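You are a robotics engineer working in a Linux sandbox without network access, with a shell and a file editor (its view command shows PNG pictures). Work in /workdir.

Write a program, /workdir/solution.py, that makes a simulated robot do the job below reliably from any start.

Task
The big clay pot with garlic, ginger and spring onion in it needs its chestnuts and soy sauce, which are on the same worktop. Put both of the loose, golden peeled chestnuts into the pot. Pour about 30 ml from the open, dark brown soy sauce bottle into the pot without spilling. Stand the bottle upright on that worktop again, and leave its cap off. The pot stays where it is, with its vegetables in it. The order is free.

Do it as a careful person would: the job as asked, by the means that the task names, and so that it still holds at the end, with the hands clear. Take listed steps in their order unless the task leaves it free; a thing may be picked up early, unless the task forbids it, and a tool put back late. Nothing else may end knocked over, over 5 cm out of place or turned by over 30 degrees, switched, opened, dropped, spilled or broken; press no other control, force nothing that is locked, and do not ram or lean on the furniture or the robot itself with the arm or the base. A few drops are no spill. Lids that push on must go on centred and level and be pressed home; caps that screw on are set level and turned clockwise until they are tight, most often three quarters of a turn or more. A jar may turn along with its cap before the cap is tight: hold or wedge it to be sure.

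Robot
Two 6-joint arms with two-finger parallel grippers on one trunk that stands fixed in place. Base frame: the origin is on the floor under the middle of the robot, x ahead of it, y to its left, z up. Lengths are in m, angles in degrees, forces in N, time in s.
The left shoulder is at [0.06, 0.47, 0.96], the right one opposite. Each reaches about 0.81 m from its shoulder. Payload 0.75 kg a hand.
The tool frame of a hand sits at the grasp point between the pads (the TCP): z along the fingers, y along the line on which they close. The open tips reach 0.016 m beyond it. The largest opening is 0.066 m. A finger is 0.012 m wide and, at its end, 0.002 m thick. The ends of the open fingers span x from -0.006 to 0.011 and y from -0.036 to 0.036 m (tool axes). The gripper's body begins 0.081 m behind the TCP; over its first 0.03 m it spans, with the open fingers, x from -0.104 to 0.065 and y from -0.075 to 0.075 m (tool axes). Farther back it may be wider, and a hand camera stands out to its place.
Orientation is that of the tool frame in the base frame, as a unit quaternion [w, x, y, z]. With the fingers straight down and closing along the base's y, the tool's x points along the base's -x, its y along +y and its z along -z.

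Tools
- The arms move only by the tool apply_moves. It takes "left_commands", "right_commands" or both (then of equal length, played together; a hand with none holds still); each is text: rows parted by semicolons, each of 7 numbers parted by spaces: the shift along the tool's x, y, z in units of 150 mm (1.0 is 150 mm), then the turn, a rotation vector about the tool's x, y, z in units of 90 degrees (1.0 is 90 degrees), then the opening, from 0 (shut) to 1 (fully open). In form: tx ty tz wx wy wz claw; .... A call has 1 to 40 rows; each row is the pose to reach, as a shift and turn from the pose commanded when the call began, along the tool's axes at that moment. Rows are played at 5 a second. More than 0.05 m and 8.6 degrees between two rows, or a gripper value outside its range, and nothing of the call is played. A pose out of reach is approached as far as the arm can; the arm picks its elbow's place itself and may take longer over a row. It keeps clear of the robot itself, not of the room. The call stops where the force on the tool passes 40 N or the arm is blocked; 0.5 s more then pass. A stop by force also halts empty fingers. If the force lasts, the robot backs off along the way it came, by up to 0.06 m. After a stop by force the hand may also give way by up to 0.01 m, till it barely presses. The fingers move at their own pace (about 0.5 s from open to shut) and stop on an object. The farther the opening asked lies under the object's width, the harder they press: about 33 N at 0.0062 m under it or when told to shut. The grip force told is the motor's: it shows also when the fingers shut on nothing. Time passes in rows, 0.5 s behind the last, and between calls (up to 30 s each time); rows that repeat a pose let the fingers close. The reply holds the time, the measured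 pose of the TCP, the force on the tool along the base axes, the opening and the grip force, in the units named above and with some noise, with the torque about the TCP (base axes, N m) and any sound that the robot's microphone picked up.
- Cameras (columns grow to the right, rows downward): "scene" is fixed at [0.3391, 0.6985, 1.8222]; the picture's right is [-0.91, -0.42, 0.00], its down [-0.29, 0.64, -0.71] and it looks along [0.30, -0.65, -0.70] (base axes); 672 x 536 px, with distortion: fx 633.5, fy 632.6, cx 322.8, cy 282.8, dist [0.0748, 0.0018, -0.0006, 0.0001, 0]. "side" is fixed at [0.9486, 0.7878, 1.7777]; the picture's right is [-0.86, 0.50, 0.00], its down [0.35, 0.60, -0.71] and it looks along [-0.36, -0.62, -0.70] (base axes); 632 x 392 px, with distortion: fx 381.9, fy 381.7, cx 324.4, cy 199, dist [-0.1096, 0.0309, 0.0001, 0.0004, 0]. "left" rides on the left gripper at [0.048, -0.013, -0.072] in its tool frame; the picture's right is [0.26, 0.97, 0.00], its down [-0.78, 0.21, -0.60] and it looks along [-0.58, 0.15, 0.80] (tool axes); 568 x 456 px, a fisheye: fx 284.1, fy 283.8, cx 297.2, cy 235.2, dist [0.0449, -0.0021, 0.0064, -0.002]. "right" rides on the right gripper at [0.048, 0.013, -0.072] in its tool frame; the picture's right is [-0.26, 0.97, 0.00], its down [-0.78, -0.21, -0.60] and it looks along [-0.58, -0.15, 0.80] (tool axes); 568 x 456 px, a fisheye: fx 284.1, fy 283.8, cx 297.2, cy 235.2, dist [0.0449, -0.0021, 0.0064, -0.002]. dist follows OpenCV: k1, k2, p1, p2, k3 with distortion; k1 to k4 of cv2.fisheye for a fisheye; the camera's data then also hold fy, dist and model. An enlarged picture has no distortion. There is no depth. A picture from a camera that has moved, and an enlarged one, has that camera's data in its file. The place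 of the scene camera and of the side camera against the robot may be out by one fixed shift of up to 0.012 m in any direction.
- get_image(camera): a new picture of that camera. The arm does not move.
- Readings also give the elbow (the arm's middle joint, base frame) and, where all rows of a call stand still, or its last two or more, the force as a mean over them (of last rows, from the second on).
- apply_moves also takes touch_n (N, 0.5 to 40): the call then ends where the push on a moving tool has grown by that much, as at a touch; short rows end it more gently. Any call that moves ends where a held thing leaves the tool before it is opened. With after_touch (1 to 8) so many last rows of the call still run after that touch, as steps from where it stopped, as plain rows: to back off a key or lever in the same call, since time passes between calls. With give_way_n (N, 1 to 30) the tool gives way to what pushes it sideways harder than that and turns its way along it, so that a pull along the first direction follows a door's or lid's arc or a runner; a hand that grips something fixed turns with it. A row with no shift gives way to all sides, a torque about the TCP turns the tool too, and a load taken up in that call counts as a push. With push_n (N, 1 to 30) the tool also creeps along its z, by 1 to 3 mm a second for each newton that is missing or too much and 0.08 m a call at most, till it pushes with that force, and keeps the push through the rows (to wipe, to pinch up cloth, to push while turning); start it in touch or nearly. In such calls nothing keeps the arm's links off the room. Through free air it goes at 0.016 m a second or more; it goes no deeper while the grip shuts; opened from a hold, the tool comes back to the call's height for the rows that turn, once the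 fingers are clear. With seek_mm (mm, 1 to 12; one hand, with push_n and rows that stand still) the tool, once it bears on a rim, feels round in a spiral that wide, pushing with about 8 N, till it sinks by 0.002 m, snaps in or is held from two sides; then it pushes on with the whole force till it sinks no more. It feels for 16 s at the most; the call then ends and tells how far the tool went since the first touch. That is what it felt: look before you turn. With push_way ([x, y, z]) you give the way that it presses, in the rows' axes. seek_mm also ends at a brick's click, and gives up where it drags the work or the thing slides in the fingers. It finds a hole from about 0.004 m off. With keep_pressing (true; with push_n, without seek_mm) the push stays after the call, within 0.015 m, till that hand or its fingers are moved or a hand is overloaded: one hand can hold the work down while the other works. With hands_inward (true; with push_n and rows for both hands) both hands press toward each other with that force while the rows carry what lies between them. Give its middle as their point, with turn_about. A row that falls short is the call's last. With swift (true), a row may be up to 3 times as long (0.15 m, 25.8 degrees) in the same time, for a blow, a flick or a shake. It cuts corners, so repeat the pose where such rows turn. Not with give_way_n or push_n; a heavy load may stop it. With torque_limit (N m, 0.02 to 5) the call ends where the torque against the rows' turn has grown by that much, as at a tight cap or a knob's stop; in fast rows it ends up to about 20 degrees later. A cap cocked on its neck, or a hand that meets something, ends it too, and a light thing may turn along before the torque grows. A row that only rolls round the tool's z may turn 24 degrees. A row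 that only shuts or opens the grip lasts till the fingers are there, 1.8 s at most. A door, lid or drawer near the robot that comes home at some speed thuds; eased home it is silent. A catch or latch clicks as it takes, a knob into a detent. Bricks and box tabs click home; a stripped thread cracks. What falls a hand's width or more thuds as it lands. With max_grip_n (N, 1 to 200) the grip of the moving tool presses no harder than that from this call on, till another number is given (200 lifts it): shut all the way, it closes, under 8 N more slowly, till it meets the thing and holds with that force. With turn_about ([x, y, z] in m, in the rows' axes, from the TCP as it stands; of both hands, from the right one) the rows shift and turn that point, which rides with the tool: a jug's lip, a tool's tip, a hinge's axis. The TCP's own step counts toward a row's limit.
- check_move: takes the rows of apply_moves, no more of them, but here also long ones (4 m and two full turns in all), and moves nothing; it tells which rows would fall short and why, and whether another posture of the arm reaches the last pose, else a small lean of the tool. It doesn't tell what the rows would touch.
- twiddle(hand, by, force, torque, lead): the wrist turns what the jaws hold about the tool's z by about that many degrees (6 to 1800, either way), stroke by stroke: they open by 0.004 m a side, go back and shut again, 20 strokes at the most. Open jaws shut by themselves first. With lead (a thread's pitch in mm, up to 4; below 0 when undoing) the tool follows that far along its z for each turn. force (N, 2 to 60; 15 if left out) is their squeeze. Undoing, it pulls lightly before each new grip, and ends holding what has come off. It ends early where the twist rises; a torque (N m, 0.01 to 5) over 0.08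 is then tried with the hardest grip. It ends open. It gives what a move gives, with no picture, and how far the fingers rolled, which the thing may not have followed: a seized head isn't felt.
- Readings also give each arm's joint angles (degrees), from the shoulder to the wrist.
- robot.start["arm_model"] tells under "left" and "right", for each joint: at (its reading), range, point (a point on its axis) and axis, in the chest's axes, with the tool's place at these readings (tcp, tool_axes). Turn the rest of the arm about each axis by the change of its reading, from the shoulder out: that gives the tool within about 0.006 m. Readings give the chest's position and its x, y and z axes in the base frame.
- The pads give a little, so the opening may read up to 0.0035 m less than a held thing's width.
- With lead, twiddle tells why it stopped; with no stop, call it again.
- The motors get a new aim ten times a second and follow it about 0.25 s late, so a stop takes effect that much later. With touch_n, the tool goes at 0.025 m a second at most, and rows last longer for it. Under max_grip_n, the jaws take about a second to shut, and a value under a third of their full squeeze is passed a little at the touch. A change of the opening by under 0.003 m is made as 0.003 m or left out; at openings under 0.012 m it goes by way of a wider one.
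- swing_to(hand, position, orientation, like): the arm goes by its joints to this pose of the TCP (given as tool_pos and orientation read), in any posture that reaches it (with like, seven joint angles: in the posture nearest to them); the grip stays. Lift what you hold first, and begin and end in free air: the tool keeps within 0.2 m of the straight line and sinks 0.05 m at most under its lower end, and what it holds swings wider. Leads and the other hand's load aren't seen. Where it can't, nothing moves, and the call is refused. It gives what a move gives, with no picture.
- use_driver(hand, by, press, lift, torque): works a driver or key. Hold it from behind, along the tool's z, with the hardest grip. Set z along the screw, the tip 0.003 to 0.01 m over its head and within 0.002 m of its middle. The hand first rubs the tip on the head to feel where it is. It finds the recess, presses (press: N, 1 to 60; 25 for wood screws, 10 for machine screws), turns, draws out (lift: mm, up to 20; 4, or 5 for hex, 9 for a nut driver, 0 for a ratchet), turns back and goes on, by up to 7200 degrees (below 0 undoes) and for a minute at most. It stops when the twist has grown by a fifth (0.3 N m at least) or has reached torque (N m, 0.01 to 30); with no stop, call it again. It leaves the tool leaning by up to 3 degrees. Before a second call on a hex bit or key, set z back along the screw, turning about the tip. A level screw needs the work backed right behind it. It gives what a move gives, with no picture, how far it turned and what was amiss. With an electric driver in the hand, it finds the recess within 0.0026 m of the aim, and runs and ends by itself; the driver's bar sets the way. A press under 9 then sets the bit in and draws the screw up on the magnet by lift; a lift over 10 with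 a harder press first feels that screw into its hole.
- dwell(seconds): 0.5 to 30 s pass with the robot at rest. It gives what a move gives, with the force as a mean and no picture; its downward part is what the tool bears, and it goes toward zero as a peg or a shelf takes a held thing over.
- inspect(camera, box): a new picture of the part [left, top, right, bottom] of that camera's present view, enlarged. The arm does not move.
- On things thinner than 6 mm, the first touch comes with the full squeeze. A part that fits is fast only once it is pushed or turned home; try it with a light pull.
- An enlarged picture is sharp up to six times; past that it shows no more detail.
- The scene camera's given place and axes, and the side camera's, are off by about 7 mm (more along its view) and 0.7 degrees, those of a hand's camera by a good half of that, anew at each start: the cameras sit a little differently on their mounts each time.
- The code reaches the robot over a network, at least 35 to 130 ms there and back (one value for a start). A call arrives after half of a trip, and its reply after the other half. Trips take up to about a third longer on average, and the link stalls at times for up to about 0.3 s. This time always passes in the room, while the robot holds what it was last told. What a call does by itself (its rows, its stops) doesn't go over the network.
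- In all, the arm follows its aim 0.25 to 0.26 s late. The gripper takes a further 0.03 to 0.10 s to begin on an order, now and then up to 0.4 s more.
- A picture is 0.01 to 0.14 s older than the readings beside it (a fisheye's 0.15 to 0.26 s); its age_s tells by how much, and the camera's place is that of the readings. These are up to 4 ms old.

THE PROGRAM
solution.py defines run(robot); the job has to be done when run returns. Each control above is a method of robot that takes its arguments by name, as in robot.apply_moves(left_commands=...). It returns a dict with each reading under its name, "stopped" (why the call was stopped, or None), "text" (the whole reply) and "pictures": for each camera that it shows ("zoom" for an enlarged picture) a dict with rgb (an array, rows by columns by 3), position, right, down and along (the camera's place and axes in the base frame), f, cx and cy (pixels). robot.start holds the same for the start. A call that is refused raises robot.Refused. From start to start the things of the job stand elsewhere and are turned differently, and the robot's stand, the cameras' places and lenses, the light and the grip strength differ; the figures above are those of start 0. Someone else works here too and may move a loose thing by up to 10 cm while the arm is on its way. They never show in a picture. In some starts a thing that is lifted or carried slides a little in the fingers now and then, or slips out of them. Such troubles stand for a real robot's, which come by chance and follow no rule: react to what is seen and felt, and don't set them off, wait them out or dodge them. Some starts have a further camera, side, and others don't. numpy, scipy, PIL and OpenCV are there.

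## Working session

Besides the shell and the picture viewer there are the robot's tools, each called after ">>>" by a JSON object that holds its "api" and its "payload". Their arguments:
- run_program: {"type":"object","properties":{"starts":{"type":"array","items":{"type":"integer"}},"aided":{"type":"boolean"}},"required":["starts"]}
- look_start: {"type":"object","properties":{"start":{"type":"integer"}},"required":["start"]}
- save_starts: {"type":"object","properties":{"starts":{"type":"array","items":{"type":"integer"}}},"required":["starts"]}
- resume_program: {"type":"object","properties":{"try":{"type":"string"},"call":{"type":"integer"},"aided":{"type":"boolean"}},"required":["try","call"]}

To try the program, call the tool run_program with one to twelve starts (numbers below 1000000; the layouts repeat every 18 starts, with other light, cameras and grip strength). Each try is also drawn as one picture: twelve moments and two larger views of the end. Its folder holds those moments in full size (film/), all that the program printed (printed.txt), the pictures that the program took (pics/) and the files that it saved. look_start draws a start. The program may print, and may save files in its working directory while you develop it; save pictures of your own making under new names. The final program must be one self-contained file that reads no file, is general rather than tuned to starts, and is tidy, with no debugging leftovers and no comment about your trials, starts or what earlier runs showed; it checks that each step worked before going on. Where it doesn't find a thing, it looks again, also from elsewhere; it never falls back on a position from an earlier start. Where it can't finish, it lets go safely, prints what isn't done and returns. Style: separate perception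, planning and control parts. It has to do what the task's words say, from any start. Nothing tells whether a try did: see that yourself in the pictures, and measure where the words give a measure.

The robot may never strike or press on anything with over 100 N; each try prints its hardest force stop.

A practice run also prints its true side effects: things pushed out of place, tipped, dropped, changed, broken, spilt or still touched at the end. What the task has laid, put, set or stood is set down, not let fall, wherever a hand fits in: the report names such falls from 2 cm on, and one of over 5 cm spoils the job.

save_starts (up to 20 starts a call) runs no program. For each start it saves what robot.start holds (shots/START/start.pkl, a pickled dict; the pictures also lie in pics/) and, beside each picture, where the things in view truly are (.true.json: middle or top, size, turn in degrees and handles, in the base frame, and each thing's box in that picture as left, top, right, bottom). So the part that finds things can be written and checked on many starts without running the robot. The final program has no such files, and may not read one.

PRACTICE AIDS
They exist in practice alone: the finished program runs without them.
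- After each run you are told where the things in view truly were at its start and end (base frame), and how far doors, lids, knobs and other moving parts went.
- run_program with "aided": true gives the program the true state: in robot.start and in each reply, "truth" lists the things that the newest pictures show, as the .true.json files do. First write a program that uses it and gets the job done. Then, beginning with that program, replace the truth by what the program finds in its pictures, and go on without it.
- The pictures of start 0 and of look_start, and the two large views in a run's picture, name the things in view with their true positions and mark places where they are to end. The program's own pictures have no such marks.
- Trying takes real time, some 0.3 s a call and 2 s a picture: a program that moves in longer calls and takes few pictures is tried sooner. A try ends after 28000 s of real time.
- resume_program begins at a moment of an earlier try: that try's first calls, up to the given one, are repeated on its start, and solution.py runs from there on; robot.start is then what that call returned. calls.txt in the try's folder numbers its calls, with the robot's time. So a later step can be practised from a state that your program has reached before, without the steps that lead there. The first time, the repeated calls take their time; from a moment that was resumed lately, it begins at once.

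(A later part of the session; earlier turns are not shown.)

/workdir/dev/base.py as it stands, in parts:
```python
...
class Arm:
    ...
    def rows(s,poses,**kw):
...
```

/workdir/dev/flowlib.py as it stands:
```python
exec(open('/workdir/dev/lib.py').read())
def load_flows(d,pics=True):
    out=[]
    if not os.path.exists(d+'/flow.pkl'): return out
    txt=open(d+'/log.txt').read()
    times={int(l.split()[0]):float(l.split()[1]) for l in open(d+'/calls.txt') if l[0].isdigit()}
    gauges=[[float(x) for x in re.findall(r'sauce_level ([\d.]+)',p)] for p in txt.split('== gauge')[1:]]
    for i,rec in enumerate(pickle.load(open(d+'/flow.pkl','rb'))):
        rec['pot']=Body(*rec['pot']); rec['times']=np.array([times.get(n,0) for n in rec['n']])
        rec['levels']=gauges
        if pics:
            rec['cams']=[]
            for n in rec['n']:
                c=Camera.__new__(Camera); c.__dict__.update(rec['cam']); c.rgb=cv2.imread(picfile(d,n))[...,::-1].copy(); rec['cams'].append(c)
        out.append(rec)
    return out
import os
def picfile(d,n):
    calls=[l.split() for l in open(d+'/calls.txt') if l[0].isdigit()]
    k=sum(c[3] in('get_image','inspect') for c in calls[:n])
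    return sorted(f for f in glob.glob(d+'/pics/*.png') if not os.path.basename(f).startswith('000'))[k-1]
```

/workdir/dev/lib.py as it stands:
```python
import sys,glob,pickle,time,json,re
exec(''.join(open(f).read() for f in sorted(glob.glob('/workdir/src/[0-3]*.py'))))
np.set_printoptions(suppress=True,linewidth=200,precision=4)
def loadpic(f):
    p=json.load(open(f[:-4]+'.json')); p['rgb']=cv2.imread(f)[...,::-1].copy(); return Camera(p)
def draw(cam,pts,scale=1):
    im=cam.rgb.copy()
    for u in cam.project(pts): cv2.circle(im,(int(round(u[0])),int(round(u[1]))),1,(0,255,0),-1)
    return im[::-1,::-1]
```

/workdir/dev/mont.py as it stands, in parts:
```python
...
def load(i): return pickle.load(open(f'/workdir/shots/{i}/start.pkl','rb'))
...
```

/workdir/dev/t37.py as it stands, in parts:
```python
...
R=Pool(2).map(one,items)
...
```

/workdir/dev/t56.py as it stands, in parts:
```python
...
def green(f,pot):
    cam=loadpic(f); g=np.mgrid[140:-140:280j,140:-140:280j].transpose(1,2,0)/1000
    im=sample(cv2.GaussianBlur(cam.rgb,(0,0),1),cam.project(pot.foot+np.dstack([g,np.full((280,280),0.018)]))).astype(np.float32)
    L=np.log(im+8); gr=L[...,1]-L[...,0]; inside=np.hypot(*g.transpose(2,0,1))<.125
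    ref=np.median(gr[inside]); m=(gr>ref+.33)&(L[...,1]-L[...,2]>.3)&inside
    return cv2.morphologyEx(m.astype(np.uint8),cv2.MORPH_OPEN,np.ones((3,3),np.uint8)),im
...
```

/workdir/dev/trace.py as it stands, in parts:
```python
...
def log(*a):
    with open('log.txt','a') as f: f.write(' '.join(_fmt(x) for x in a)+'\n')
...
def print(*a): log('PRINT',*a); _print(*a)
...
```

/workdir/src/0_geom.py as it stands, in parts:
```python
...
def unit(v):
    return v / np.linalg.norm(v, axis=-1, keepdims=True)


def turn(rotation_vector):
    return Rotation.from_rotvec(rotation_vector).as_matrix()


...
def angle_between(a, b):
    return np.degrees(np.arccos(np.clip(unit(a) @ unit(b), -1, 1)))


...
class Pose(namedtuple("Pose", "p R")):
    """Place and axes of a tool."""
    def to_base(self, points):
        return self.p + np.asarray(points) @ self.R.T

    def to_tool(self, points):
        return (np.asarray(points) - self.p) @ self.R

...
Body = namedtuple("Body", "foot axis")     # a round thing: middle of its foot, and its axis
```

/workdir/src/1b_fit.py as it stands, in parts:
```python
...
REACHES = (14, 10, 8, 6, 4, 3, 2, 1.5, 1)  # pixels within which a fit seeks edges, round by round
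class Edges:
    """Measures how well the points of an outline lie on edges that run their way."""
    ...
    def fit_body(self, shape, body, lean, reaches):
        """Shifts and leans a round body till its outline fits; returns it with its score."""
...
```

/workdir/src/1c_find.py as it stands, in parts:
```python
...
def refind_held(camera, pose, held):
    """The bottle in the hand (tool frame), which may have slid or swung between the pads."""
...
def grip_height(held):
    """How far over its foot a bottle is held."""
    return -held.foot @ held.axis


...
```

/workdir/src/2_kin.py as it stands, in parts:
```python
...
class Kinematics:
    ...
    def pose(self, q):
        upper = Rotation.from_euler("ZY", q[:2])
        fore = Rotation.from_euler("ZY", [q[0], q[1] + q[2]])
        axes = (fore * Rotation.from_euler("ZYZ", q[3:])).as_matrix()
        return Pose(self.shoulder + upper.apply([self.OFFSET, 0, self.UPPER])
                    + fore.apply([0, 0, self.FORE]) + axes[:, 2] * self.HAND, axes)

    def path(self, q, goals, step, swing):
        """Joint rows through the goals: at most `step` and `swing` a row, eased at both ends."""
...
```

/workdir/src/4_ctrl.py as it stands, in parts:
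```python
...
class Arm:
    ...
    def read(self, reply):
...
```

```bash
cd /workdir && sed -n '/== pour/,$p' runs/029_start2037/log.txt | cut -c1-210 | head -120
```

```text
== pour right left wall 171
 #97 t129.6 r n17 Pose([ 0.6391 -0.1134  1.1629] y12 p11) err [ 2. -1. -4.] [-0.4  0.6  0.1] F [1. 1. 3.] w 0.0495 g33 q [ 39  30  59 -61  31  10] T54.14 
 #98 get_image right
    refind_held (Body([ 0.0789 -0.0012  0.0137] [-0.963  0.009 -0.268]), 0.7024) (1.9s)
 #99 t134.5 r n11 Pose([ 0.6632 -0.0922  1.0835] y12 p10) err [ 1. -0. -7.] [-0.7  0.5 -0. ] F [-7. -6. -1.] w 0.0495 g32 q [ 39  39  59 -78  27   8] T74.08 
 #100 get_image right
    refind_held (Body([ 0.0793 -0.0012  0.0135] [-0.964  0.008 -0.266]), 0.7304) (1.8s)
 #101 get_image left
    refind_pot (Body([0.6428 0.0754 0.905 ] ax [ 0.2 -0.2]), 0.7696) 
    level left Body([0.6439 0.0742 0.9071] ax [0. 0.]) tilt [ 2.3 -2.7  0. ] in tool [-29.4   0.6 295.8]
 #102 get_image left
 #103 inspect left
 #104 t139.3 r n8 Pose([ 0.6635 -0.0919  1.0823] y12 p10) err [ 1. -0. -8.] [-0.8  0.3  0.1] F [-2. -3.  0.] w 0.0495 g34 q [ 39  39  59 -78  27   0] T82.06 
    seen 0.0 model 0.0 burst 0.0 max 0.04 n8 poured 0.0 veg z 
 #113 t141.2 r n1 Pose([ 0.6636 -0.0917  1.0818] y12 p10) err [ 1.  0. -9.] [-0.9  0.3  0.1] F [0. 1. 1.] w 0.0495 g33 q [ 39  39  59 -78  27   0] T82.49 
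    seen 0.0 model 0.0 burst 0.0 max 0.00 n8 poured 0.0 veg z 
 #122 t143.1 r n1 Pose([ 0.6635 -0.0913  1.0807] y12 p10) err [  1.   0. -10.] [-0.9  0.4 -0. ] F [-3. -2. -0.] w 0.0495 g33 q [ 39  39  59 -78  27  -1] T83.10 
    seen 0.0 model 0.0 burst 0.0 max 0.00 n8 poured 0.0 veg z 
 #131 t145.1 r n1 Pose([ 0.6634 -0.0912  1.0797] y12 p10) err [  1.   1. -11.] [-1.1  0.3 -0.4] F [-12.  -9.  -2.] w 0.0495 g33 q [ 39  39  59 -78  27  -2] T83.91 
    seen 0.0 model 0.0 burst 0.0 max 0.00 n7 poured 0.0 veg z 
 #139 t146.8 r n1 Pose([ 0.6636 -0.0913  1.08  ] y12 p10) err [  1.   0. -11.] [-1.   0.3 -0.1] F [-4. -4.  1.] w 0.0495 g33 q [ 39  39  59 -78  27  -2] T84.05 
    seen 0.0 model 0.0 burst 0.0 max 0.00 n8 poured 0.0 veg z 
 #148 t148.8 r n1 Pose([ 0.6632 -0.091   1.0792] y12 p11) err [  1.   1. -11.] [-1.2  0.4 -0.3] F [-10.  -8.  -2.] w 0.0495 g33 q [ 39  39  59 -78  27  -3] T84.76 
    seen 0.0 model 0.0 burst 0.0 max 0.00 n7 poured 0.0 veg z 
 #156 t150.8 r n1 Pose([ 0.6632 -0.0904  1.0792] y12 p10) err [  1.   1. -11.] [-1.1  0.1 -0.1] F [-3. -4. -2.] w 0.0495 g33 q [ 39  39  59 -78  27  -3] T84.99 
    seen 0.0 model 0.0 burst 0.0 max 0.00 n7 poured 0.0 veg z 
 #164 t152.5 r n1 Pose([ 0.6636 -0.0913  1.078 ] y12 p11) err [  1.   0. -13.] [-1.2  0.5 -0.4] F [-13. -11.  -3.] w 0.0495 g33 q [ 39  39  59 -78  27  -4] T85.79 
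    seen 0.0 model 0.0 burst 0.0 max 0.00 n7 poured 0.0 veg z 
 #172 t154.3 r n1 Pose([ 0.6637 -0.0911  1.0782] y12 p10) err [  2.   1. -12.] [-0.9  0.3 -0.4] F [5. 5. 1.] w 0.0495 g33 q [ 39  39  59 -79  27  -3] T86.30 
    seen 0.1 model 0.1 burst 0.1 max 0.23 n7 poured 0.0 veg z 
 #180 t156.1 r n1 Pose([ 0.6632 -0.0909  1.0766] y12 p11) err [  1.   1. -14.] [-1.3  0.2 -0.8] F [-6. -4. -2.] w 0.0495 g33 q [ 39  39  59 -79  27  -5] T87.09 
    seen 3.7 model 3.8 burst 4.3 max 5.14 n13 poured 0.0 veg z 
 #194 t158.7 r n1 Pose([ 0.6633 -0.0908  1.0762] y12 p11) err [  1.   1. -14.] [-1.3  0.2 -0.3] F [-6. -5. -2.] w 0.0495 g33 q [ 39  39  59 -78  27  -5] T87.09 
    seen 10.4 model 7.2 burst 9.0 max 4.86 n16 poured 0.0 veg z 
 #211 t161.8 r n1 Pose([ 0.6636 -0.0912  1.0748] y12 p11) err [  1.   1. -16.] [-1.6  0.4 -0.4] F [-14. -12.  -3.] w 0.0495 g34 q [ 39  39  59 -78  27  -6] T87.55 
    seen 11.9 model 10.9 burst 11.5 max 1.62 n7 poured 0.0 veg z 
 #219 t163.5 r n1 Pose([ 0.6638 -0.0907  1.0765] y12 p10) err [  2.   1. -14.] [-1.1  0.3 -0.6] F [-3. -1. -2.] w 0.0495 g33 q [ 39  39  59 -79  27  -6] T88.30 
    seen 21.5 model 21.9 burst 22.3 max 6.12 n23 poured 0.0 veg z 
 #243 t167.6 r n1 Pose([ 0.6638 -0.0913  1.0752] y12 p11) err [  2.   0. -15.] [-1.5  0.4 -0.6] F [-14. -13.  -4.] w 0.0495 g33 q [ 39  39  59 -78  27  -7] T88.79 
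    seen 29.2 model 29.6 burst 30.1 max 5.86 n18 poured 0.0 veg z 
 #262 t170.9 r n1 Pose([ 0.6638 -0.091   1.0759] y12 p11) err [  2.   1. -15.] [-1.2  0.5 -0.9] F [-0. -1. -1.] w 0.0495 g33 q [ 39  39  59 -78  27   1] T81.49 
== stand right (Body([ 0.6704 -0.1808  0.9101] ax [0. 0.]), Pose([ 0.6764 -0.1756  0.9904] y25 p14), Pose([ 0.6748 -0.1733  0.9869] y26 p15), 0, 15) wall 1480
 #263 t173.8 r n11 Pose([ 0.6488 -0.1022  1.1014] y12 p16) err [  5.   8. -46.] [-2.5  2.6 -1.8] F [  4.   4. -10.] w 0.0495 g33 q [ 39  34  59 -58  30  12] T50.78 
 #264 t177.7 r n16 Pose([ 0.6446 -0.1945  1.1564] y25 p30) err [  8.   7. -38.] [ 0.3  3.9 -0.4] F [ 7.  5. -8.] w 0.0495 g32 q [25 24 57  2 40  1] T14.50 
 #265 get_image right
    refind_held (Body([ 0.08   -0.0008  0.0132] [-0.966  0.005 -0.259]), 0.7021) (1.9s)
 #266 t182.7 r n11 Pose([ 0.6685 -0.184   1.0806] y25 p12) err [ 1. -1. -4.] [ 0.1  1.1 -0.1] F [1. 0. 3.] w 0.0495 g33 q [25 27 79  2 -1  1] T2.76 
 #267 get_image right
    refind_held (Body([ 0.0804 -0.0009  0.0138] [-0.964  0.007 -0.264]), 0.7404) (2.0s)
 #268 t187.6 r n11 Pose([ 0.6775 -0.1784  1.0132] y25 p15) err [ 1. -2. -4.] [0.3 0.5 0. ] F [ 3. -0.  4.] w 0.0495 g33 q [25 33 80  1 -6  1] T0.64 
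 #269 t188.5 r n1 Pose([ 0.6774 -0.178   1.0057] y25 p16) err [ 1. -2. -4.] [ 0.2  0.7 -0.3] F [-3. -2.  2.] w 0.0495 g33 q [25 33 80  0 -6  2] T0.30 
 #270 t189.3 r n1 Pose([ 0.6779 -0.1775  0.9997] y25 p16) err [ 1. -2. -3.] [ 0.4  0.9 -0.3] F [ 2. -0.  4.] w 0.0495 g33 q [26 34 80  1 -7  1] T0.24 
 #271 t190.1 r n1 Pose([ 0.6774 -0.1776  0.9928] y25 p16) err [ 1. -2. -3.] [ 0.4  1.2 -0.4] F [ 2. -0.  4.] w 0.0495 g33 q [26 34 80  1 -8  1] T0.32 
 #272 t191.0 r n1 Pose([ 0.6775 -0.1769  0.9905] y25 p15) err [ 1. -2.  1.] [ 0.3  0.6 -0.4] F [2. 0. 5.] w 0.0495 g33 q [26 35 81  1 -9  1] T0.29 
 #273 t191.8 r n1 Pose([ 0.6781 -0.1764  0.9907] y25 p14) err [ 2. -1.  9.] [ 0.4 -0.4 -0.4] F [2. 0. 8.] w 0.0495 g33 q [ 26  35  81   1 -10   1] T1.29 
 #274 t192.6 r n1 Pose([ 0.6785 -0.176   0.9908] y25 p13) err [ 2. -1. 16.] [ 0.2 -1.1 -0.4] F [ 1.  0. 10.] w 0.0495 g33 q [ 26  35  81   1 -12   1] T2.04 
 #275 t193.7 r n1 Pose([ 0.678  -0.1766  0.9777] y25 p14) err [ 2. -1.  3.] [ 0.3 -0.1 -0. ] F [ 2. -0.  5.] w 0.066 g0 q [ 26  36  82   1 -12   1] 
 #276 t196.1 r n9 Pose([ 0.5954 -0.2153  0.9701] y25 p17) err [  1.   2. -20.] [-0.   2.3 -0.3] F [15.  8. -6.] w 0.066 g0 q [ 26  22 106   0 -20   1] 
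 #277 t198.3 r n8 Pose([ 0.5823 -0.221   1.0266] y25 p48) err [  1.   2. -25.] [ 0.2  2.5 -0.1] F [ 2.  3. -9.] w 0.066 g0 q [26 18 82  1 39  0] 
== gauge right Body([ 0.6704 -0.1808  0.9101] ax [0. 0.]) wall 1853
 #278 t200.2 r n6 Pose([ 0.5647 -0.2295  1.1803] y25 p52) err [-2.  0.  0.] [ 0.1  0.3 -0.1] F [-20. -10. -15.] w 0.066 g0 q [26 21 46  1 77  1] 
 #279 get_image right
    refind_bottle (Body([ 0.6857 -0.2074  0.908 ] ax [-0.2  1.7]), 0.7386) 
    level right Body([ 0.6845 -0.1944  0.9098] ax [0. 0.]) tilt [ 1.  -1.9 -0. ] in tool [ 24.4 -28.9 227. ]
 #280 inspect right
    sauce_level 0.0524 
 #281 t202.4 r n4 Pose([ 0.59   -0.2336  1.1558] y24 p52) err [-3.  1.  1.] [-0.1  0.3 -0.1] F [-11.  -5.  -3.] w 0.066 g0 q [24 24 45  0 75  0] 
 #282 get_image right
    refind_bottle (Body([ 0.6863 -0.1922  0.9098] ax [-0.7  0.1]), 0.7345) 
    level right Body([ 0.6814 -0.1916  0.9075] ax [0. 0.]) tilt [ 1.1 -1.2 -0. ] in tool [ 20.4  -0.7 196.5]
 #283 inspect right
    sauce_level 0.0522 
PRINT about 35 ml of sauce poured
== park wall 1913
 #284 t206.7 l n13 Pose([0.303  0.1836 1.21  ] y-67 p90) err [-1.  2.  2.] [ 0.4 -0.3  0.1] F [-12.  15. -20.] w 0.066 g0 q [-50  14  41  -4 125 -52] 
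 #285 t210.1 r n14 Pose([ 0.3049 -0.469   1.1565] y176 p89) err [ 5.  1. -2.] [-0.1  0.3 -0.3] F [12.  1.  7.] w 0.066 g0 q [  0 -18  90  -1 110   0] 
PRINT Done.
```

```bash
cd /workdir && for d in 031_start4005 029_start2055 019_start133; do echo $d; awk '/== stand/{n++} n==1' runs/$d/log.txt | awk '/== gauge/{exit} {print}' | grep -v refind | cut -c1-70; done; cat dev/t57.py; ls runs/031_start4005; grep -l -E "dropped|out of" runs/*/* 2>/dev/null | head
```

```text
031_start4005
== stand right (Body([ 0.6242 -0.2395  0.9118] ax [0. 0.]), Pose([ 0.6
 #245 t197.6 r n9 Pose([ 0.6369 -0.1066  1.1081] y13 p20) err [  7.   
 #246 t201.4 r n16 Pose([ 0.6323 -0.2376  1.1706] y23 p29) err [ 10.  
 #247 get_image right [(peeled ch, [0.635, 0.028, 0.934], 26), (peeled
 #248 t206.7 r n12 Pose([ 0.6266 -0.2418  1.0528] y23 p15) err [  4.  
 #249 get_image right [(peeled ch, [0.635, 0.028, 0.934], 25), (peeled
 #250 t211.5 r n7 Pose([ 0.6281 -0.2411  1.0364] y23 p13) err [ 1. -2.
 #251 t213.1 r n5 Pose([ 0.6289 -0.2362  1.009 ] y23 p15) err [-0. -2.
 #252 t213.9 r n1 Pose([ 0.6298 -0.2354  1.0041] y23 p15) err [-0. -1.
 #253 t214.7 r n1 Pose([ 0.6315 -0.2347  1.0001] y23 p15) err [ 1.  0.
   TEXT heard: thud
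 #254 t215.5 r n1 Pose([ 0.6314 -0.2347  0.9928] y23 p15) err [ 1.  0.
 #255 t216.3 r n1 Pose([ 0.6322 -0.2343  0.9926] y23 p14) err [1. 1. 4
 #256 t217.1 r n1 Pose([ 0.6327 -0.2342  0.9924] y23 p13) err [ 2.  1.
 #257 t218.1 r n1 Pose([ 0.6318 -0.2345  0.9844] y23 p14) err [1. 1. 3
 #258 t220.5 r n9 Pose([ 0.5489 -0.2706  0.9775] y22 p17) err [  3.   
 #259 t222.9 r n9 Pose([ 0.5334 -0.2761  1.0327] y22 p47) err [  0.   
029_start2055
== stand right (Body([ 0.6715 -0.1806  0.9086] ax [0. 0.]), Pose([ 0.6
 #373 t177.7 r n10 Pose([ 0.6547 -0.1003  1.1065] y12 p12) err [  6.  
   TEXT heard: thud
 #374 t181.4 r n16 Pose([ 0.6459 -0.1944  1.1544] y26 p30) err [  9.  
 #375 get_image right
 #376 t186.1 r n11 Pose([ 0.6687 -0.1828  1.0806] y25 p12) err [ 1. -1
 #377 get_image right
 #378 t190.8 r n11 Pose([ 0.6787 -0.1772  1.0089] y25 p15) err [ 0. -1
 #379 t191.6 r n1 Pose([ 0.6791 -0.1768  1.0049] y25 p15) err [ 0. -1.
 #380 t192.3 r n1 Pose([ 0.6794 -0.1768  0.9984] y25 p15) err [ 1. -1.
 #381 t193.1 r n1 Pose([ 0.6791 -0.1773  0.991 ] y25 p15) err [ 1. -1.
 #382 t193.9 r n1 Pose([ 0.6793 -0.1772  0.99  ] y25 p14) err [ 1. -1.
 #383 t194.6 r n1 Pose([ 0.6802 -0.1766  0.99  ] y25 p14) err [ 2. -1.
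   TEXT heard: thud
 #384 t195.4 r n1 Pose([ 0.6804 -0.1764  0.99  ] y25 p13) err [ 2. -0.
 #385 t196.4 r n1 Pose([ 0.6806 -0.177   0.9784] y25 p14) err [ 2. -1.
 #386 t198.9 r n9 Pose([ 0.5972 -0.2158  0.9677] y25 p17) err [  2.   
 #387 t201.1 r n8 Pose([ 0.5827 -0.2214  1.0245] y25 p48) err [ -0.   
019_start133
== stand right (Body([ 0.539  -0.2066  0.9105] ax [0. 0.]), Pose([ 0.5
 #356 t176.1 r n11 Pose([ 0.6461 -0.1114  1.1098] y11 p20) err [  5.  
 #357 t179.7 r n15 Pose([ 0.5503 -0.2015  1.1773] y29 p29) err [  8.  
 #358 t181.1 r n4 Pose([ 0.5473 -0.2035  1.1584] y29 p30) err [  8.   
 #359 get_image right [(peeled ch, [0.616, -0.002, 0.932], 10), (peele
 #360 t186.2 r n10 Pose([ 0.5412 -0.2047  1.0735] y29 p18) err [-1. -0
 #361 get_image right [(peeled ch, [0.614, 0.0, 0.932], 10), (peeled c
   TEXT heard: thud, thud
 #362 t190.4 r n9 Pose([ 0.5504 -0.2     1.0178] y29 p23) err [-1. -2.
 #363 t191.2 r n1 Pose([ 0.5512 -0.1987  1.0142] y30 p23) err [ 0. -1.
 #364 t191.9 r n1 Pose([ 0.5515 -0.1982  1.0069] y30 p23) err [ 1.  0.
 #365 t192.7 r n1 Pose([ 0.5507 -0.1983  1.0004] y30 p23) err [ 0.  0.
 #366 t193.6 r n1 Pose([ 0.5513 -0.1983  0.9971] y30 p22) err [1. 0. 2
 #367 t194.4 r n1 Pose([ 0.5516 -0.1982  0.9971] y30 p21) err [1. 0. 9
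 #368 t195.3 r n1 Pose([ 0.5514 -0.198   0.9912] y30 p22) err [1. 1. 4
 #369 t197.7 r n9 Pose([ 0.4674 -0.2483  0.9814] y29 p16) err [ 2. -1.
 #370 t200.1 r n9 Pose([ 0.4536 -0.2546  1.0379] y28 p47) err [  1.  -
exec(open('/workdir/dev/t56.py').read().split("res=[]")[0])
ims=[]
for a in sys.argv[1:]:
    d=glob.glob('runs/*start'+a)[-1]; r=pickle.load(open(d+'/hop5.pkl','rb')); pot=Body(*r['pot'])
    for i in (0,r['back']-1,len(r['rows'])-6,len(r['rows'])-2,len(r['rows'])-1):
        m,im=green(picfile(d,r['rows'][i]['n']),pot); im=np.clip(im*(180/np.percentile(im,90)),0,255).astype(np.uint8)[...,::-1].copy()
        cv2.putText(im,'%s t%.0f'%(a,r['rows'][i]['t']),(5,18),0,.6,(0,255,0),2); ims.append(im)
cv2.imwrite('dev/v.png',np.vstack([np.hstack(ims[i:i+5]) for i in range(0,len(ims),5)]))
calls.txt
film
film.png
flow.pkl
hop5.pkl
log.txt
pics
printed.txt
solution.py
runs/009_start0/solution.py
runs/009_start1/solution.py
runs/009_start2/solution.py
runs/009_start3/solution.py
runs/009_start5/solution.py
runs/009_start8/solution.py
runs/010_start1/solution.py
runs/011_start20/solution.py
runs/011_start21/solution.py
runs/011_start23/solution.py
```

```bash
cd /workdir && cat > dev/t62.py <<'EOF'
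exec(open('/workdir/dev/t56.py').read().split("res=[]")[0])
for d in sorted(glob.glob('runs/031*')):
    r=pickle.load(open(d+'/hop5.pkl','rb')); pot=Body(*r['pot']); prev=None; s=[]
    tb=r['rows'][r['back']-1]['t']
    for i,row in enumerate(r['rows']):
        m,_=green(picfile(d,row['n']),pot)
        a=0 if prev is None else (m>cv2.dilate(prev,np.ones((5,5),np.uint8))).sum()/10; prev=m
        s.append('%.1f:%d%s'%(row['t']-tb,a,'(%d)'%row['V'] if i<r['back'] else ''))
    print(d[5:],r['v']['key'],'%.0f'%r['poured'],' '.join(s[1:]))
EOF
python3 dev/t62.py; head -30 dev/hop4.py dev/hop3.py | cut -c1-220
```

```text
031_start4000 A 34 -10.9:22(9) -9.8:1(11) -8.5:0(13) -7.4:0(16) -6.1:0(19) -4.8:0(21) -3.7:0(24) -2.4:0(28) -1.1:7(31) 0.0:19(31) 1.3:21 2.8:34 4.1:19 5.4:12 6.8:15 8.1:36 9.4:0 10.8:3 12.2:0 13.5:1 15.9:1 18.2:1 20.6:2 22.9:0 68.8:86
031_start4001 SW 31 -19.6:0(10) -18.5:8(12) -17.3:0(13) -16.1:0(13) -15.2:5(15) -14.0:1(17) -12.8:0(18) -11.6:2(19) -10.4:0(19) -9.5:0(19) -8.6:0(20) -7.7:0(21) -6.6:5(24) -5.4:8(26) -4.2:27(27) -3.0:8(28) -2.1:11(28) -0.9:4(29) 0.0:16(29) 1.1:17 2.3:6 3.5:19 4.7:12 5.9:1 7.1:4 8.3:4 9.5:14 10.6:27 11.8:14 14.0:11 16.2:2 18.4:0 20.6:0 56.4:25
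031_start4002 F 33 -2.8:0(11) -1.7:0(18) -0.8:0(26) 0.0:9(26) 1.2:9 2.3:7 3.4:3 4.5:7 5.6:6 6.7:2 7.9:4 9.0:10 10.1:1 11.2:2 13.3:0 15.4:2 17.5:2 19.6:0 52.3:1
031_start4003 L 26 -5.6:0(10) -4.5:1(13) -3.2:0(17) -2.0:2(19) -1.0:0(22) 0.0:0(22) 1.2:1 2.5:2 3.8:7 5.1:15 6.3:9 7.6:17 8.8:3 10.1:2 11.4:0 12.6:1 14.9:0 17.1:0 19.4:0 21.6:0 53.4:37
031_start4005 A 34 -9.9:2(9) -8.7:0(13) -7.5:1(15) -6.6:0(17) -5.4:0(20) -4.2:0(23) -3.3:0(25) -2.1:0(28) -0.9:2(30) 0.0:0(30) 1.3:12 2.5:30 3.7:4 4.9:9 6.1:1 7.3:4 8.5:3 9.7:17 10.9:7 12.1:8 14.3:1 16.5:5 18.7:3 20.9:1 53.6:10
031_start4006 SW 24 -20.0:0(9) -18.9:0(12) -17.7:0(14) -16.6:1(15) -15.6:0(15) -14.4:1(16) -13.6:0(16) -12.8:3(17) -11.7:8(19) -10.6:0(20) -9.5:5(21) -8.4:0(22) -7.6:0(22) -6.8:0(23) -5.7:24(25) -4.6:7(27) -3.5:1(28) -2.4:3(29) -1.6:3(29) -0.8:0(30) 0.0:3(30) 1.1:2 2.2:0 3.3:0 4.4:4 5.5:8 6.6:4 7.7:0 8.8:0 9.9:1 11.0:0 13.1:12 15.2:0 17.3:0 19.4:0 52.6:22
031_start4007 F 29 -3.3:4(11) -2.0:10(19) -1.0:23(26) 0.0:30(26) 1.3:29 2.6:0 3.9:0 5.2:0 6.5:0 7.8:0 9.1:0 10.4:0 11.7:0 13.0:0 15.2:0 17.5:0 19.8:0 22.1:0 55.3:35
031_start4008 L 26 -6.9:0(10) -5.8:0(12) -5.0:9(13) -3.9:4(15) -3.1:0(17) -2.0:0(20) -0.9:2(21) 0.0:1(21) 1.1:17 2.2:34 3.3:12 4.4:2 5.5:10 6.6:7 7.7:15 8.8:0 9.9:8 11.0:4 13.1:6 15.2:1 17.3:22 19.5:1 52.7:38
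031_start4018 A 32 -9.9:0(8) -8.7:0(11) -7.8:0(12) -6.8:3(14) -5.6:4(17) -4.4:2(20) -3.5:3(22) -2.1:7(25) -1.1:5(28) 0.0:33(28) 1.2:38 2.4:8 3.5:3 4.7:27 6.0:7 7.2:11 8.3:18 9.5:8 10.8:8 12.0:10 14.3:0 16.5:1 18.7:0 20.9:0 63.4:2
031_start4019 SW 24 -16.8:0(14) -15.6:0(16) -14.4:0(17) -13.1:4(18) -11.9:11(19) -11.0:4(20) -9.8:3(22) -8.6:0(23) -7.4:1(24) -6.1:14(25) -5.2:12(26) -4.0:0(27) -2.8:2(28) -1.9:1(28) -0.9:11(29) 0.0:4(29) 1.2:26 2.4:0 3.7:0 4.9:0 6.1:0 7.3:0 8.5:1 9.7:0 10.9:2 12.1:0 14.3:0 16.6:1 18.8:0 21.0:0 54.7:63
031_start4020 F 38 -3.1:0(13) -1.9:0(22) -0.9:8(29) 0.0:4(29) 1.3:16 2.5:26 3.8:10 5.0:7 6.3:24 7.5:15 8.7:10 10.0:3 11.2:5 12.4:3 14.7:4 16.9:1 19.2:0 21.4:0 54.9:6
031_start4021 L 28 -4.1:0(15) -2.9:4(17) -2.0:38(19) -0.8:1(22) 0.0:4(22) 1.2:2 2.4:6 3.5:5 4.7:0 5.8:0 7.0:0 8.2:0 9.3:0 10.5:0 11.7:0 13.8:0 16.0:0 18.1:0 20.3:1 51.6:16
==> dev/hop4.py <==

import pickle
plan_stream_view=lambda kin,pot: plan_pot_view(kin,pot,.2)
def _pour(self, arm, watcher):
    R=arm.robot._r; rec=dict(v=0,rows=[],filled=self.filled); _S['rec']=rec
    brim = tilt_keeping(self.filled)
    arm.settle(plan_pour(arm.kin, self.held, arm.pot, 55, 0.22), 0.02, 1)
    goal = plan_pour(arm.kin, self.held, arm.pot, brim - 10, 0.18)
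    arm.settle(goal, 0.006, 3, step=0.01); self.check_held(arm); wide=watcher.look(); box=ring(watcher.pot,.13,.05,np.arange(0,360,10),wide.position)[0]; watcher.enlarge(wide,box)
    def note(r,what):
        [log('SOUND',r.get('t'),l) for l in r['text'].split('\n') if 'heard' in l]
        rec['rows'].append((r.get('t'),what,[(t['name'],t['centre'],t.get('tilt')) for t in r.get('truth',[]) if t['name'][:3] in('gar','gin','spr','cla','soy')]))
    def wait(n):
        for _ in range(n): note(R.dwell(seconds=.5),'w')
    tilt=self.tip(arm,brim+.5-tilt_of(arm.pose,self.held),rows=10); note(arm.reply,'tip %.2f'%(tilt-brim))
    tilt=self.tip(arm,brim+3.6-tilt,rows=2); note(arm.reply,'tip %.2f'%(tilt-brim)); wait(3)
    self.tip(arm,-8); note(arm.reply,'back'); wait(22); watcher.enlarge(wide,box)
    self.poured=30
    pickle.dump(rec,open('hop.pkl','wb'))
Sauce.pour=_pour
Chestnuts.do=lambda s:[]
DOSE_SLACK=29
Worktop.park=lambda s:None

==> dev/hop3.py <==

import pickle
plan_stream_view=lambda kin,pot: plan_pot_view(kin,pot,.2)
def _pour(self, arm, watcher):
    R=arm.robot._r; rec=dict(v=0,rows=[],filled=self.filled); _S['rec']=rec
    brim = tilt_keeping(self.filled)
    arm.settle(plan_pour(arm.kin, self.held, arm.pot, 55, 0.22), 0.02, 1)
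    goal = plan_pour(arm.kin, self.held, arm.pot, brim - 10, 0.18)
    arm.settle(goal, 0.006, 3, step=0.01); self.check_held(arm); wide=watcher.look(); box=ring(watcher.pot,.13,.05,np.arange(0,360,10),wide.position)[0]; watcher.enlarge(wide,box)
    def note(r,what):
        [log('SOUND',r.get('t'),l) for l in r['text'].split('\n') if 'heard' in l]
        rec['rows'].append((r.get('t'),what,[(t['name'],t['centre'],t.get('tilt')) for t in r.get('truth',[]) if t['name'][:3] in('gar','gin','spr','cla','soy')]))
    def wait(n):
        for _ in range(n): note(R.check_move(right_commands='0 0 0 0 0 0 0'),'w')
    tilt=self.tip(arm,brim+1-tilt_of(arm.pose,self.held),rows=10); note(arm.reply,'tip %.2f'%(tilt-brim))
    while tilt<brim+3.2:
        before=tilt; tilt=self.tip(arm,.5); note(arm.reply,'tip %.2f'%(tilt-brim)); wait(25)
    wait(25); self.tip(arm,-8); note(arm.reply,'back'); wait(220); note(R.dwell(seconds=.5),'end'); watcher.enlarge(wide,box)
    pickle.dump(rec,open('hop.pkl','wb'))
    raise KeyboardInterrupt
Sauce.pour=_pour
Sauce.stand=lambda *a:None
Chestnuts.do=lambda s:[]
_run2=run
def run(robot):
    try: _run2(robot)
    except KeyboardInterrupt: pass
```

```bash
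cd /workdir && ls -d runs/02[0-4]*; cat dev/t54.py | cut -c1-250; for d in 021_start133 022_start117 022_start126 022_start133; do echo $d; grep -E "^ #[0-9]+ t|thud|==" runs/$d/log.txt | tail -32 | sed -E 's/Pose.* (T[0-9.]+)/\1/; s/Pose.*//; s/Body.*//' | tr '\n' '|'; echo; done; cat dev/hop2.py | cut -c1-220
```

```text
runs/020_start133
runs/020_start151
runs/020_start169
runs/020_start187
runs/021_start133
runs/021_start151
runs/021_start169
runs/021_start187
runs/022_start114
runs/022_start117
runs/022_start123
runs/022_start126
runs/022_start127
runs/022_start128
runs/022_start133
runs/022_start151
runs/023_start117
runs/023_start123
runs/023_start126
runs/023_start133
runs/024_start117
runs/024_start123
runs/024_start126
runs/024_start133
import sys,glob,pickle,numpy as np,re
from scipy.optimize import linear_sum_assignment as lsa
for f in sorted(glob.glob('runs/*/hop.pkl')):
    r=pickle.load(open(f,'rb')); prev=None; out=[]
    for t,what,things in r['rows']:
        P=[(n,np.array(c)) for n,c,_ in things if n[:3] in('gar','gin','spr')]
        s=''
        if prev and P:
            C=np.array([[np.linalg.norm(a[1]-b[1])+(a[0]!=b[0]) for b in P] for a in prev]); i,j=lsa(C); dd=np.sort(C[i,j]); dd=dd[dd<1]
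            m=dd[-1]*1000 if len(dd) else 0; s='%d'%round(m) if m>=.5 else '.'
            if max(p[1][2] for p in P)>.95: s+='^'
        if what!='w': s=' <%s>'%what+s
        out.append(s); prev=P or prev
    print(f[5:-8],'v',r['v'],len(prev or []),' '.join(out).replace('. .','..').replace('. .','..')[:600]); print('   ',re.findall(r'SOUND ([\d.]+)',open(f[:-7]+'log.txt').read()), r['rows'][0][0])
021_start133
== gauge right | #7 t10.7 r n7 | #10 t13.1 r n4 |== serve right | #13 t17.0 l n12 | #15 t18.2 l n1 |== grasp right | #17 t20.6 r n8 | #19 t24.2 r n11 | #20 t25.6 r n4 | #22 t28.1 r n6 | #23 t28.9 r n1 | #25 t31.4 r n6 | #27 t33.2 r n1 |== lift right (| #28 t35.4 r n8 T2.99 | #30 t40.4 r n12 T16.29 | #32 t46.2 r n16 T54.60 | #33 t48.4 r n8 T72.89 | #34 t49.2 r n1 T73.65 | #38 t53.8 r n8 T82.56 | #39 t54.6 r n1 T83.06 | #40 t58.6 r n1 T83.65 | #41 t62.6 r n1 T84.08 | #42 t66.5 r n1 T84.23 | #43 t70.5 r n1 T84.74 | #44 t74.5 r n1 T85.34 | #45 t78.5 r n1 T85.57 | #46 t82.4 r n1 T86.02 | #47 t86.6 r n1 T86.99 | #48 t93.8 r n1 T80.14 |SOUND 99.1 heard: thud, thud|
022_start117
 #37 t53.8 r n10 T81.18 | #38 t56.9 r n1 T81.39 | #39 t62.2 r n1 T81.82 | #40 t67.5 r n1 T81.98 | #41 t72.9 r n1 T82.76 | #42 t78.2 r n1 T82.68 | #43 t80.2 r n1 T83.47 | #44 t92.4 r n1 T83.41 | #45 t94.4 r n1 T83.41 | #46 t96.3 r n1 T84.12 | #47 t108.4 r n1 T84.25 |SOUND 110.6 heard: thud| #48 t120.5 r n1 T84.41 | #49 t132.5 r n1 T85.23 | #50 t144.6 r n1 T78.31 |== stand right (| #52 t158.7 r n10 T50.09 | #53 t162.3 r n15 T13.83 | #55 t167.1 r n11 T0.43 | #57 t170.8 r n7 T2.66 | #58 t172.6 r n6 T0.12 | #59 t173.5 r n1 T0.20 | #60 t174.3 r n1 T0.50 | #61 t175.2 r n1 T0.53 | #62 t176.1 r n1 T0.91 | #63 t176.9 r n1 T1.78 | #64 t178.0 r n1 | #65 t180.4 r n9 | #66 t182.8 r n9 |== gauge right | #67 t185.2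 r n8 | #70 t186.9 r n1 |
022_start126
 #44 t82.0 r n1 T85.16 | #45 t83.9 r n1 T85.33 | #46 t88.8 r n1 T85.52 | #47 t93.8 r n1 T85.79 | #48 t98.7 r n1 T86.69 | #49 t109.9 r n1 T86.59 | #50 t111.7 r n1 T87.09 | #51 t122.9 r n1 T87.53 |   TEXT heard: thud| #52 t134.1 r n1 T87.46 |SOUND 134.1 heard: thud| #53 t135.8 r n1 T88.02 | #54 t147.0 r n1 T87.97 | #55 t148.8 r n1 T88.31 | #56 t160.2 r n1 T81.30 |== stand right (| #58 t173.5 r n11 T51.12 | #59 t177.5 r n16 T15.41 | #61 t184.3 r n10 T0.22 | #63 t189.3 r n7 T2.75 | #64 t191.1 r n6 T0.15 | #65 t191.9 r n1 T0.20 | #66 t192.6 r n1 T0.45 | #67 t193.4 r n1 T0.18 | #68 t194.1 r n1 T0.62 | #69 t194.9 r n1 T1.61 | #70 t196.5 r n1 | #71 t198.8 r n9 | #72 t201.2 r n9 |== gauge right | #73 t203.2 r n7 | #76 t205.6 r n1 |
022_start133
 #40 t77.1 r n1 T84.20 | #41 t82.2 r n1 T84.38 | #42 t87.2 r n1 T85.06 | #43 t92.3 r n1 T85.47 | #44 t103.7 r n1 T85.49 | #45 t105.6 r n1 T85.70 | #46 t117.0 r n1 T86.34 | #47 t128.5 r n1 T86.46 | #48 t139.9 r n1 T87.00 |   TEXT heard: thud| #49 t151.5 r n1 T86.95 |SOUND 151.5 heard: thud| #50 t153.4 r n1 T87.44 | #51 t164.9 r n1 T80.42 |SOUND 170.2 heard: thud|== stand right (| #53 t178.4 r n11 T50.73 |   TEXT heard: thud| #54 t182.0 r n15 T14.46 | #56 t186.7 r n12 T1.86 | #58 t191.3 r n10 T0.15 | #59 t192.1 r n1 T0.16 | #60 t192.9 r n1 T0.08 | #61 t193.6 r n1 T0.18 | #62 t194.4 r n1 T0.58 | #63 t195.2 r n1 T1.42 | #64 t196.2 r n1 | #65 t198.6 r n9 | #66 t201.0 r n9 |== gauge right | #67 t203.3 r n9 | #70 t205.2 r n1 |

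import pickle
plan_stream_view=lambda kin,pot: plan_pot_view(kin,pot,.2)
def _pour(self, arm, watcher):
    R=arm.robot._r; rec=dict(v=0,rows=[],filled=self.filled); _S['rec']=rec
    brim = tilt_keeping(self.filled)
    arm.settle(plan_pour(arm.kin, self.held, arm.pot, 55, 0.22), 0.02, 1)
    goal = plan_pour(arm.kin, self.held, arm.pot, brim - 10, 0.18)
    arm.settle(goal, 0.006, 3, step=0.01); self.check_held(arm); wide=watcher.look(); box=ring(watcher.pot,.13,.05,np.arange(0,360,10),wide.position)[0]; watcher.enlarge(wide,box)
    def note(r,what):
        [log('SOUND',r.get('t'),l) for l in r['text'].split('\n') if 'heard' in l]
        rec['rows'].append((r.get('t'),what,[(t['name'],t['centre'],t.get('tilt')) for t in r.get('truth',[]) if t['name'][:3] in('gar','gin','spr','cla','soy')]))
    def wait(n):
        for _ in range(n): note(R.dwell(seconds=.5),'w')
    tilt=self.tip(arm,brim+1-tilt_of(arm.pose,self.held),rows=10); note(arm.reply,'tip %.2f'%(tilt-brim)); wait(2)
    while tilt<brim+3.9:
        before=tilt; tilt=self.tip(arm,.3); note(arm.reply,'tip %.2f'%(tilt-brim)); wait(1 if tilt-before<.1 else 4 if tilt<brim+2 else 10)
    self.tip(arm,-8); note(arm.reply,'back'); wait(10); watcher.enlarge(wide,box)
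    self.poured=30
    pickle.dump(rec,open('hop.pkl','wb'))
Sauce.pour=_pour
Chestnuts.do=lambda s:[]
DOSE_SLACK=29
Worktop.park=lambda s:None
```

```bash
cd /workdir && cat > dev/t63.py <<'EOF'
# held-bottle pictures: old search against the quick one
exec(open('/workdir/dev/flowlib.py').read())
import cProfile
items=[]
for d in sorted(glob.glob('runs/0[23][0-9]_*')):
    if not os.path.exists(d+'/log.txt') or d[5:8]<'025': continue
    txt=open(d+'/log.txt').read(); prev=None
    for m in re.finditer(r' #(\d+) get_image right.*\n    refind_held \(Body\(\[(.*?)\] (?:ax )?\[(.*?)\]\), ([\d.]+)',txt):
        h=Body(np.array(m.group(2).split(),float),unit(np.array(m.group(3).split(),float)))
        items.append((d,int(m.group(1)),h,float(m.group(4))))
print(len(items))
H=np.array([[grip_height(h)*1000,np.degrees(np.arctan2(h.axis[2],-h.axis[0])),s] for d,n,h,s in items])
for d in sorted(set(i[0] for i in items)):
    k=[j for j,i in enumerate(items) if i[0]==d]
    if np.ptp(H[k,0])>4 or np.ptp(H[k,1])>3 or H[k,2].min()<.6: print(d,H[k,0].round(0),H[k,1].round(0),H[k,2].round(2))
pickle.dump([(d,n,tuple(h),s) for d,n,h,s in items],open('dev/helds.pkl','wb'))
print(json.load(open(picfile(items[0][0],items[0][1])[:-4]+'.json')))
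EOF
python3 dev/t63.py; cat runs/030_start3007/printed.txt; head -5 runs/030_start3007/calls.txt
```

```text
333
runs/026_start1005 [85. 81. 79. 78. 67. 81.] [-16. -14. -14. -13. -10. -15.] [0.56 0.69 0.63 0.62 0.58 0.61]
runs/026_start1006 [81. 79. 80. 80. 84. 85.] [-15. -15. -15. -15. -18. -20.] [0.7  0.71 0.67 0.63 0.71 0.66]
runs/026_start1009 [83. 81. 78. 81. 81. 81. 72. 73. 78. 78. 82. 80.] [-16. -15. -15. -15. -15. -15. -14. -14. -17. -17. -18. -18.] [0.65 0.68 0.65 0.62 0.64 0.6  0.61 0.67 0.63 0.61 0.62 0.58]
runs/026_start1010 [79. 79. 78. 78. 79. 79.] [-15. -16. -16. -16. -16. -16.] [0.67 0.66 0.71 0.59 0.65 0.68]
runs/027_start2000 [ 80. 157.  82.  82.  82.  82.  83.  82.] [-15. -40. -16. -15. -16. -15. -15. -16.] [0.67 0.36 0.64 0.66 0.71 0.63 0.65 0.63]
runs/027_start2003 [ 82. 112. 111. 111.  85.  85.  86.  86.  86.  86.] [-14. -15. -17. -17. -14. -14. -14. -14. -15. -16.] [0.69 0.6  0.68 0.68 0.71 0.7  0.73 0.68 0.71 0.74]
runs/027_start2006 [81. 81. 94. 83. 82. 82.] [-14. -14. -16. -13. -13. -13.] [0.75 0.7  0.57 0.7  0.73 0.76]
runs/027_start2011 [81. 77. 77. 79. 81. 82.] [-15. -14. -15. -15. -15. -15.] [0.69 0.63 0.66 0.61 0.61 0.66]
runs/028_start2013 [74. 84. 81. 80. 82. 80.] [-13. -16. -15. -14. -15. -16.] [0.63 0.59 0.61 0.61 0.62 0.59]
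runs/028_start2014 [82. 80. 80. 80. 80. 88.] [-16. -16. -17. -17. -16. -20.] [0.64 0.73 0.66 0.61 0.74 0.57]
runs/028_start2015 [108. 106.  82.  82.  81.  82.  82.  82.] [-17. -17. -15. -15. -15. -15. -15. -15.] [0.62 0.62 0.68 0.72 0.65 0.64 0.71 0.68]
runs/028_start2016 [88. 83. 82. 83. 90. 84.] [-17. -15. -16. -16. -17. -15.] [0.65 0.72 0.72 0.72 0.52 0.71]
runs/028_start2017 [84. 82. 79. 77. 77. 75.] [-18. -18. -17. -16. -16. -16.] [0.57 0.66 0.64 0.63 0.66 0.6 ]
runs/028_start2018 [79. 79. 80. 81. 80. 79.] [-14. -14. -15. -15. -15. -15.] [0.66 0.61 0.68 0.59 0.64 0.64]
runs/028_start2021 [89. 86. 81. 81. 80. 80.] [-17. -16. -15. -15. -16. -15.] [0.53 0.58 0.74 0.67 0.7  0.71]
runs/028_start2023 [ 80. 156.] [-15. -23.] [0.69 0.49]
runs/029_start2035 [82. 79. 78. 82. 81. 81.] [-15. -14. -15. -16. -15. -15.] [0.65 0.68 0.67 0.65 0.71 0.59]
runs/031_start4003 [93. 82. 81. 82. 82. 82.] [-19. -15. -16. -16. -16. -16.] [0.56 0.71 0.69 0.7  0.72 0.72]
runs/031_start4021 [85. 84. 84. 85. 85. 86.] [-15. -15. -15. -20. -20. -20.] [0.74 0.71 0.75 0.76 0.78 0.73]
{'position': [0.5392, -0.2716, 0.9968], 'right': [-0.2324, 0.9213, 0.3117], 'down': [-0.2135, -0.3611, 0.9078], 'along': [0.9488, 0.1444, 0.2806], 'f': 284.1, 'cx': 297.2, 'cy': 235.2, 'fy': 283.8, 'dist': [0.0449, -0.0021, 0.0064, -0.002], 'model': 'fisheye', 'age_s': 0.189}
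sauce: the right arm stopped in row 5 (right hand): the held thing left the tool; the commanded pose is now the measured one
about 31 ml of sauce poured
Done.
1 2.6 s apply_moves
2 2.6 s get_image
3 4.0 s apply_moves
4 4.0 s get_image
5 7.0 s apply_moves
```

```bash
cd /workdir && cat > dev/t64.py <<'EOF'
exec(open('/workdir/dev/flowlib.py').read())
items=pickle.load(open('dev/helds.pkl','rb'))
M=Rotation.from_matrix(np.array([[-0.26, 0.97, 0.00],[-0.78, -0.21, -0.60],[-0.58, -0.15, 0.80]]).T).as_matrix()
rng=np.random.default_rng(0); rows=[]
for d,n,h,s in items[::4]:
    h=Body(*h); cam=loadpic(picfile(d,n)); R=cam.axes@M.T; pose=Pose(cam.position-R@[0.048,0.013,-0.072],R)
    if grip_height(h)>.12: continue
    e=Edges(cam); t=time.process_time()
    def local(h,reaches=REACHES[2:]):
        b,sc=e.fit_body(bottle_outline,Body(pose.to_base(h.foot),pose.R@h.axis),0.08,reaches); return Body(pose.to_tool(b.foot),pose.R.T@b.axis),sc
    g=refind_held(cam,pose,h); tg=time.process_time()-t
    best=max([g,local(h),local(g[0])],key=lambda x:x[1]); b=best[0]
    out=[]
    t=time.process_time()
    for dh,da in ((0,0),(.003,2),(-.005,0),(-.01,0),(-.015,0),(-.02,0),(-.03,0),(0,5),(0,-10),(0,20)):
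        pinch=b.foot+b.axis*grip_height(b); ax=turn([0,np.radians(da),0])@b.axis
        f,sc=local(Body(pinch-ax*(grip_height(b)+dh),ax)); out.append((grip_height(f)-grip_height(b),angle_between(f.axis,b.axis),sc))
    rows.append((best[1],g[1],grip_height(g[0])-grip_height(b),tg,(time.process_time()-t)/10,out))
pickle.dump(rows,open('dev/t64.pkl','wb'))
B=np.array([r[:5] for r in rows]); O=np.array([r[5] for r in rows])
print(len(B),'best',np.percentile(B[:,0],[0,10,50,90]),'glob err',np.percentile(abs(B[:,2])*1000,[50,90,100]),'time',B[:,3:].mean(0))
for j in range(O.shape[1]):
    bad=(abs(O[:,j,0])>.006)|(O[:,j,1]>4)
    print(j,'bad',bad.sum(),'bad scores',np.percentile(O[bad,j,2],[50,90,100]).round(2) if bad.any() else '', 'drop',np.percentile((B[:,0]-O[:,j,2])[bad],[0,10,50]).round(2) if bad.any() else '','good',np.percentile(O[~bad,j,2],[0,10,50]).round(2) if (~bad).any() else '')
EOF
time python3 dev/t64.py
```

```text
83 best [0.3846 0.628  0.7078 0.7433] glob err [ 0.572   5.1253 29.6248] time [1.8085 0.0987]
0 bad 0 bad scores  drop  good [0.53 0.64 0.71]
1 bad 0 bad scores  drop  good [0.51 0.63 0.71]
2 bad 1 bad scores [0.57 0.57 0.57] drop [-0.05 -0.05 -0.05] good [0.53 0.56 0.68]
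3 bad 82 bad scores [0.52 0.58 0.66] drop [-0.07  0.07  0.19] good [0.52 0.52 0.52]
4 bad 83 bad scores [0.48 0.54 0.63] drop [-0.1   0.14  0.24] good 
5 bad 83 bad scores [0.41 0.46 0.54] drop [-0.01  0.21  0.3 ] good 
6 bad 83 bad scores [0.45 0.51 0.54] drop [-0.01  0.19  0.25] good 
7 bad 0 bad scores  drop  good [0.52 0.64 0.71]
8 bad 9 bad scores [0.45 0.52 0.59] drop [0.07 0.08 0.18] good [0.5  0.57 0.69]
9 bad 83 bad scores [0.27 0.33 0.42] drop [0.2  0.31 0.43] good 
real	4m12.310s
user	4m11.526s
sys	0m0.652s
```

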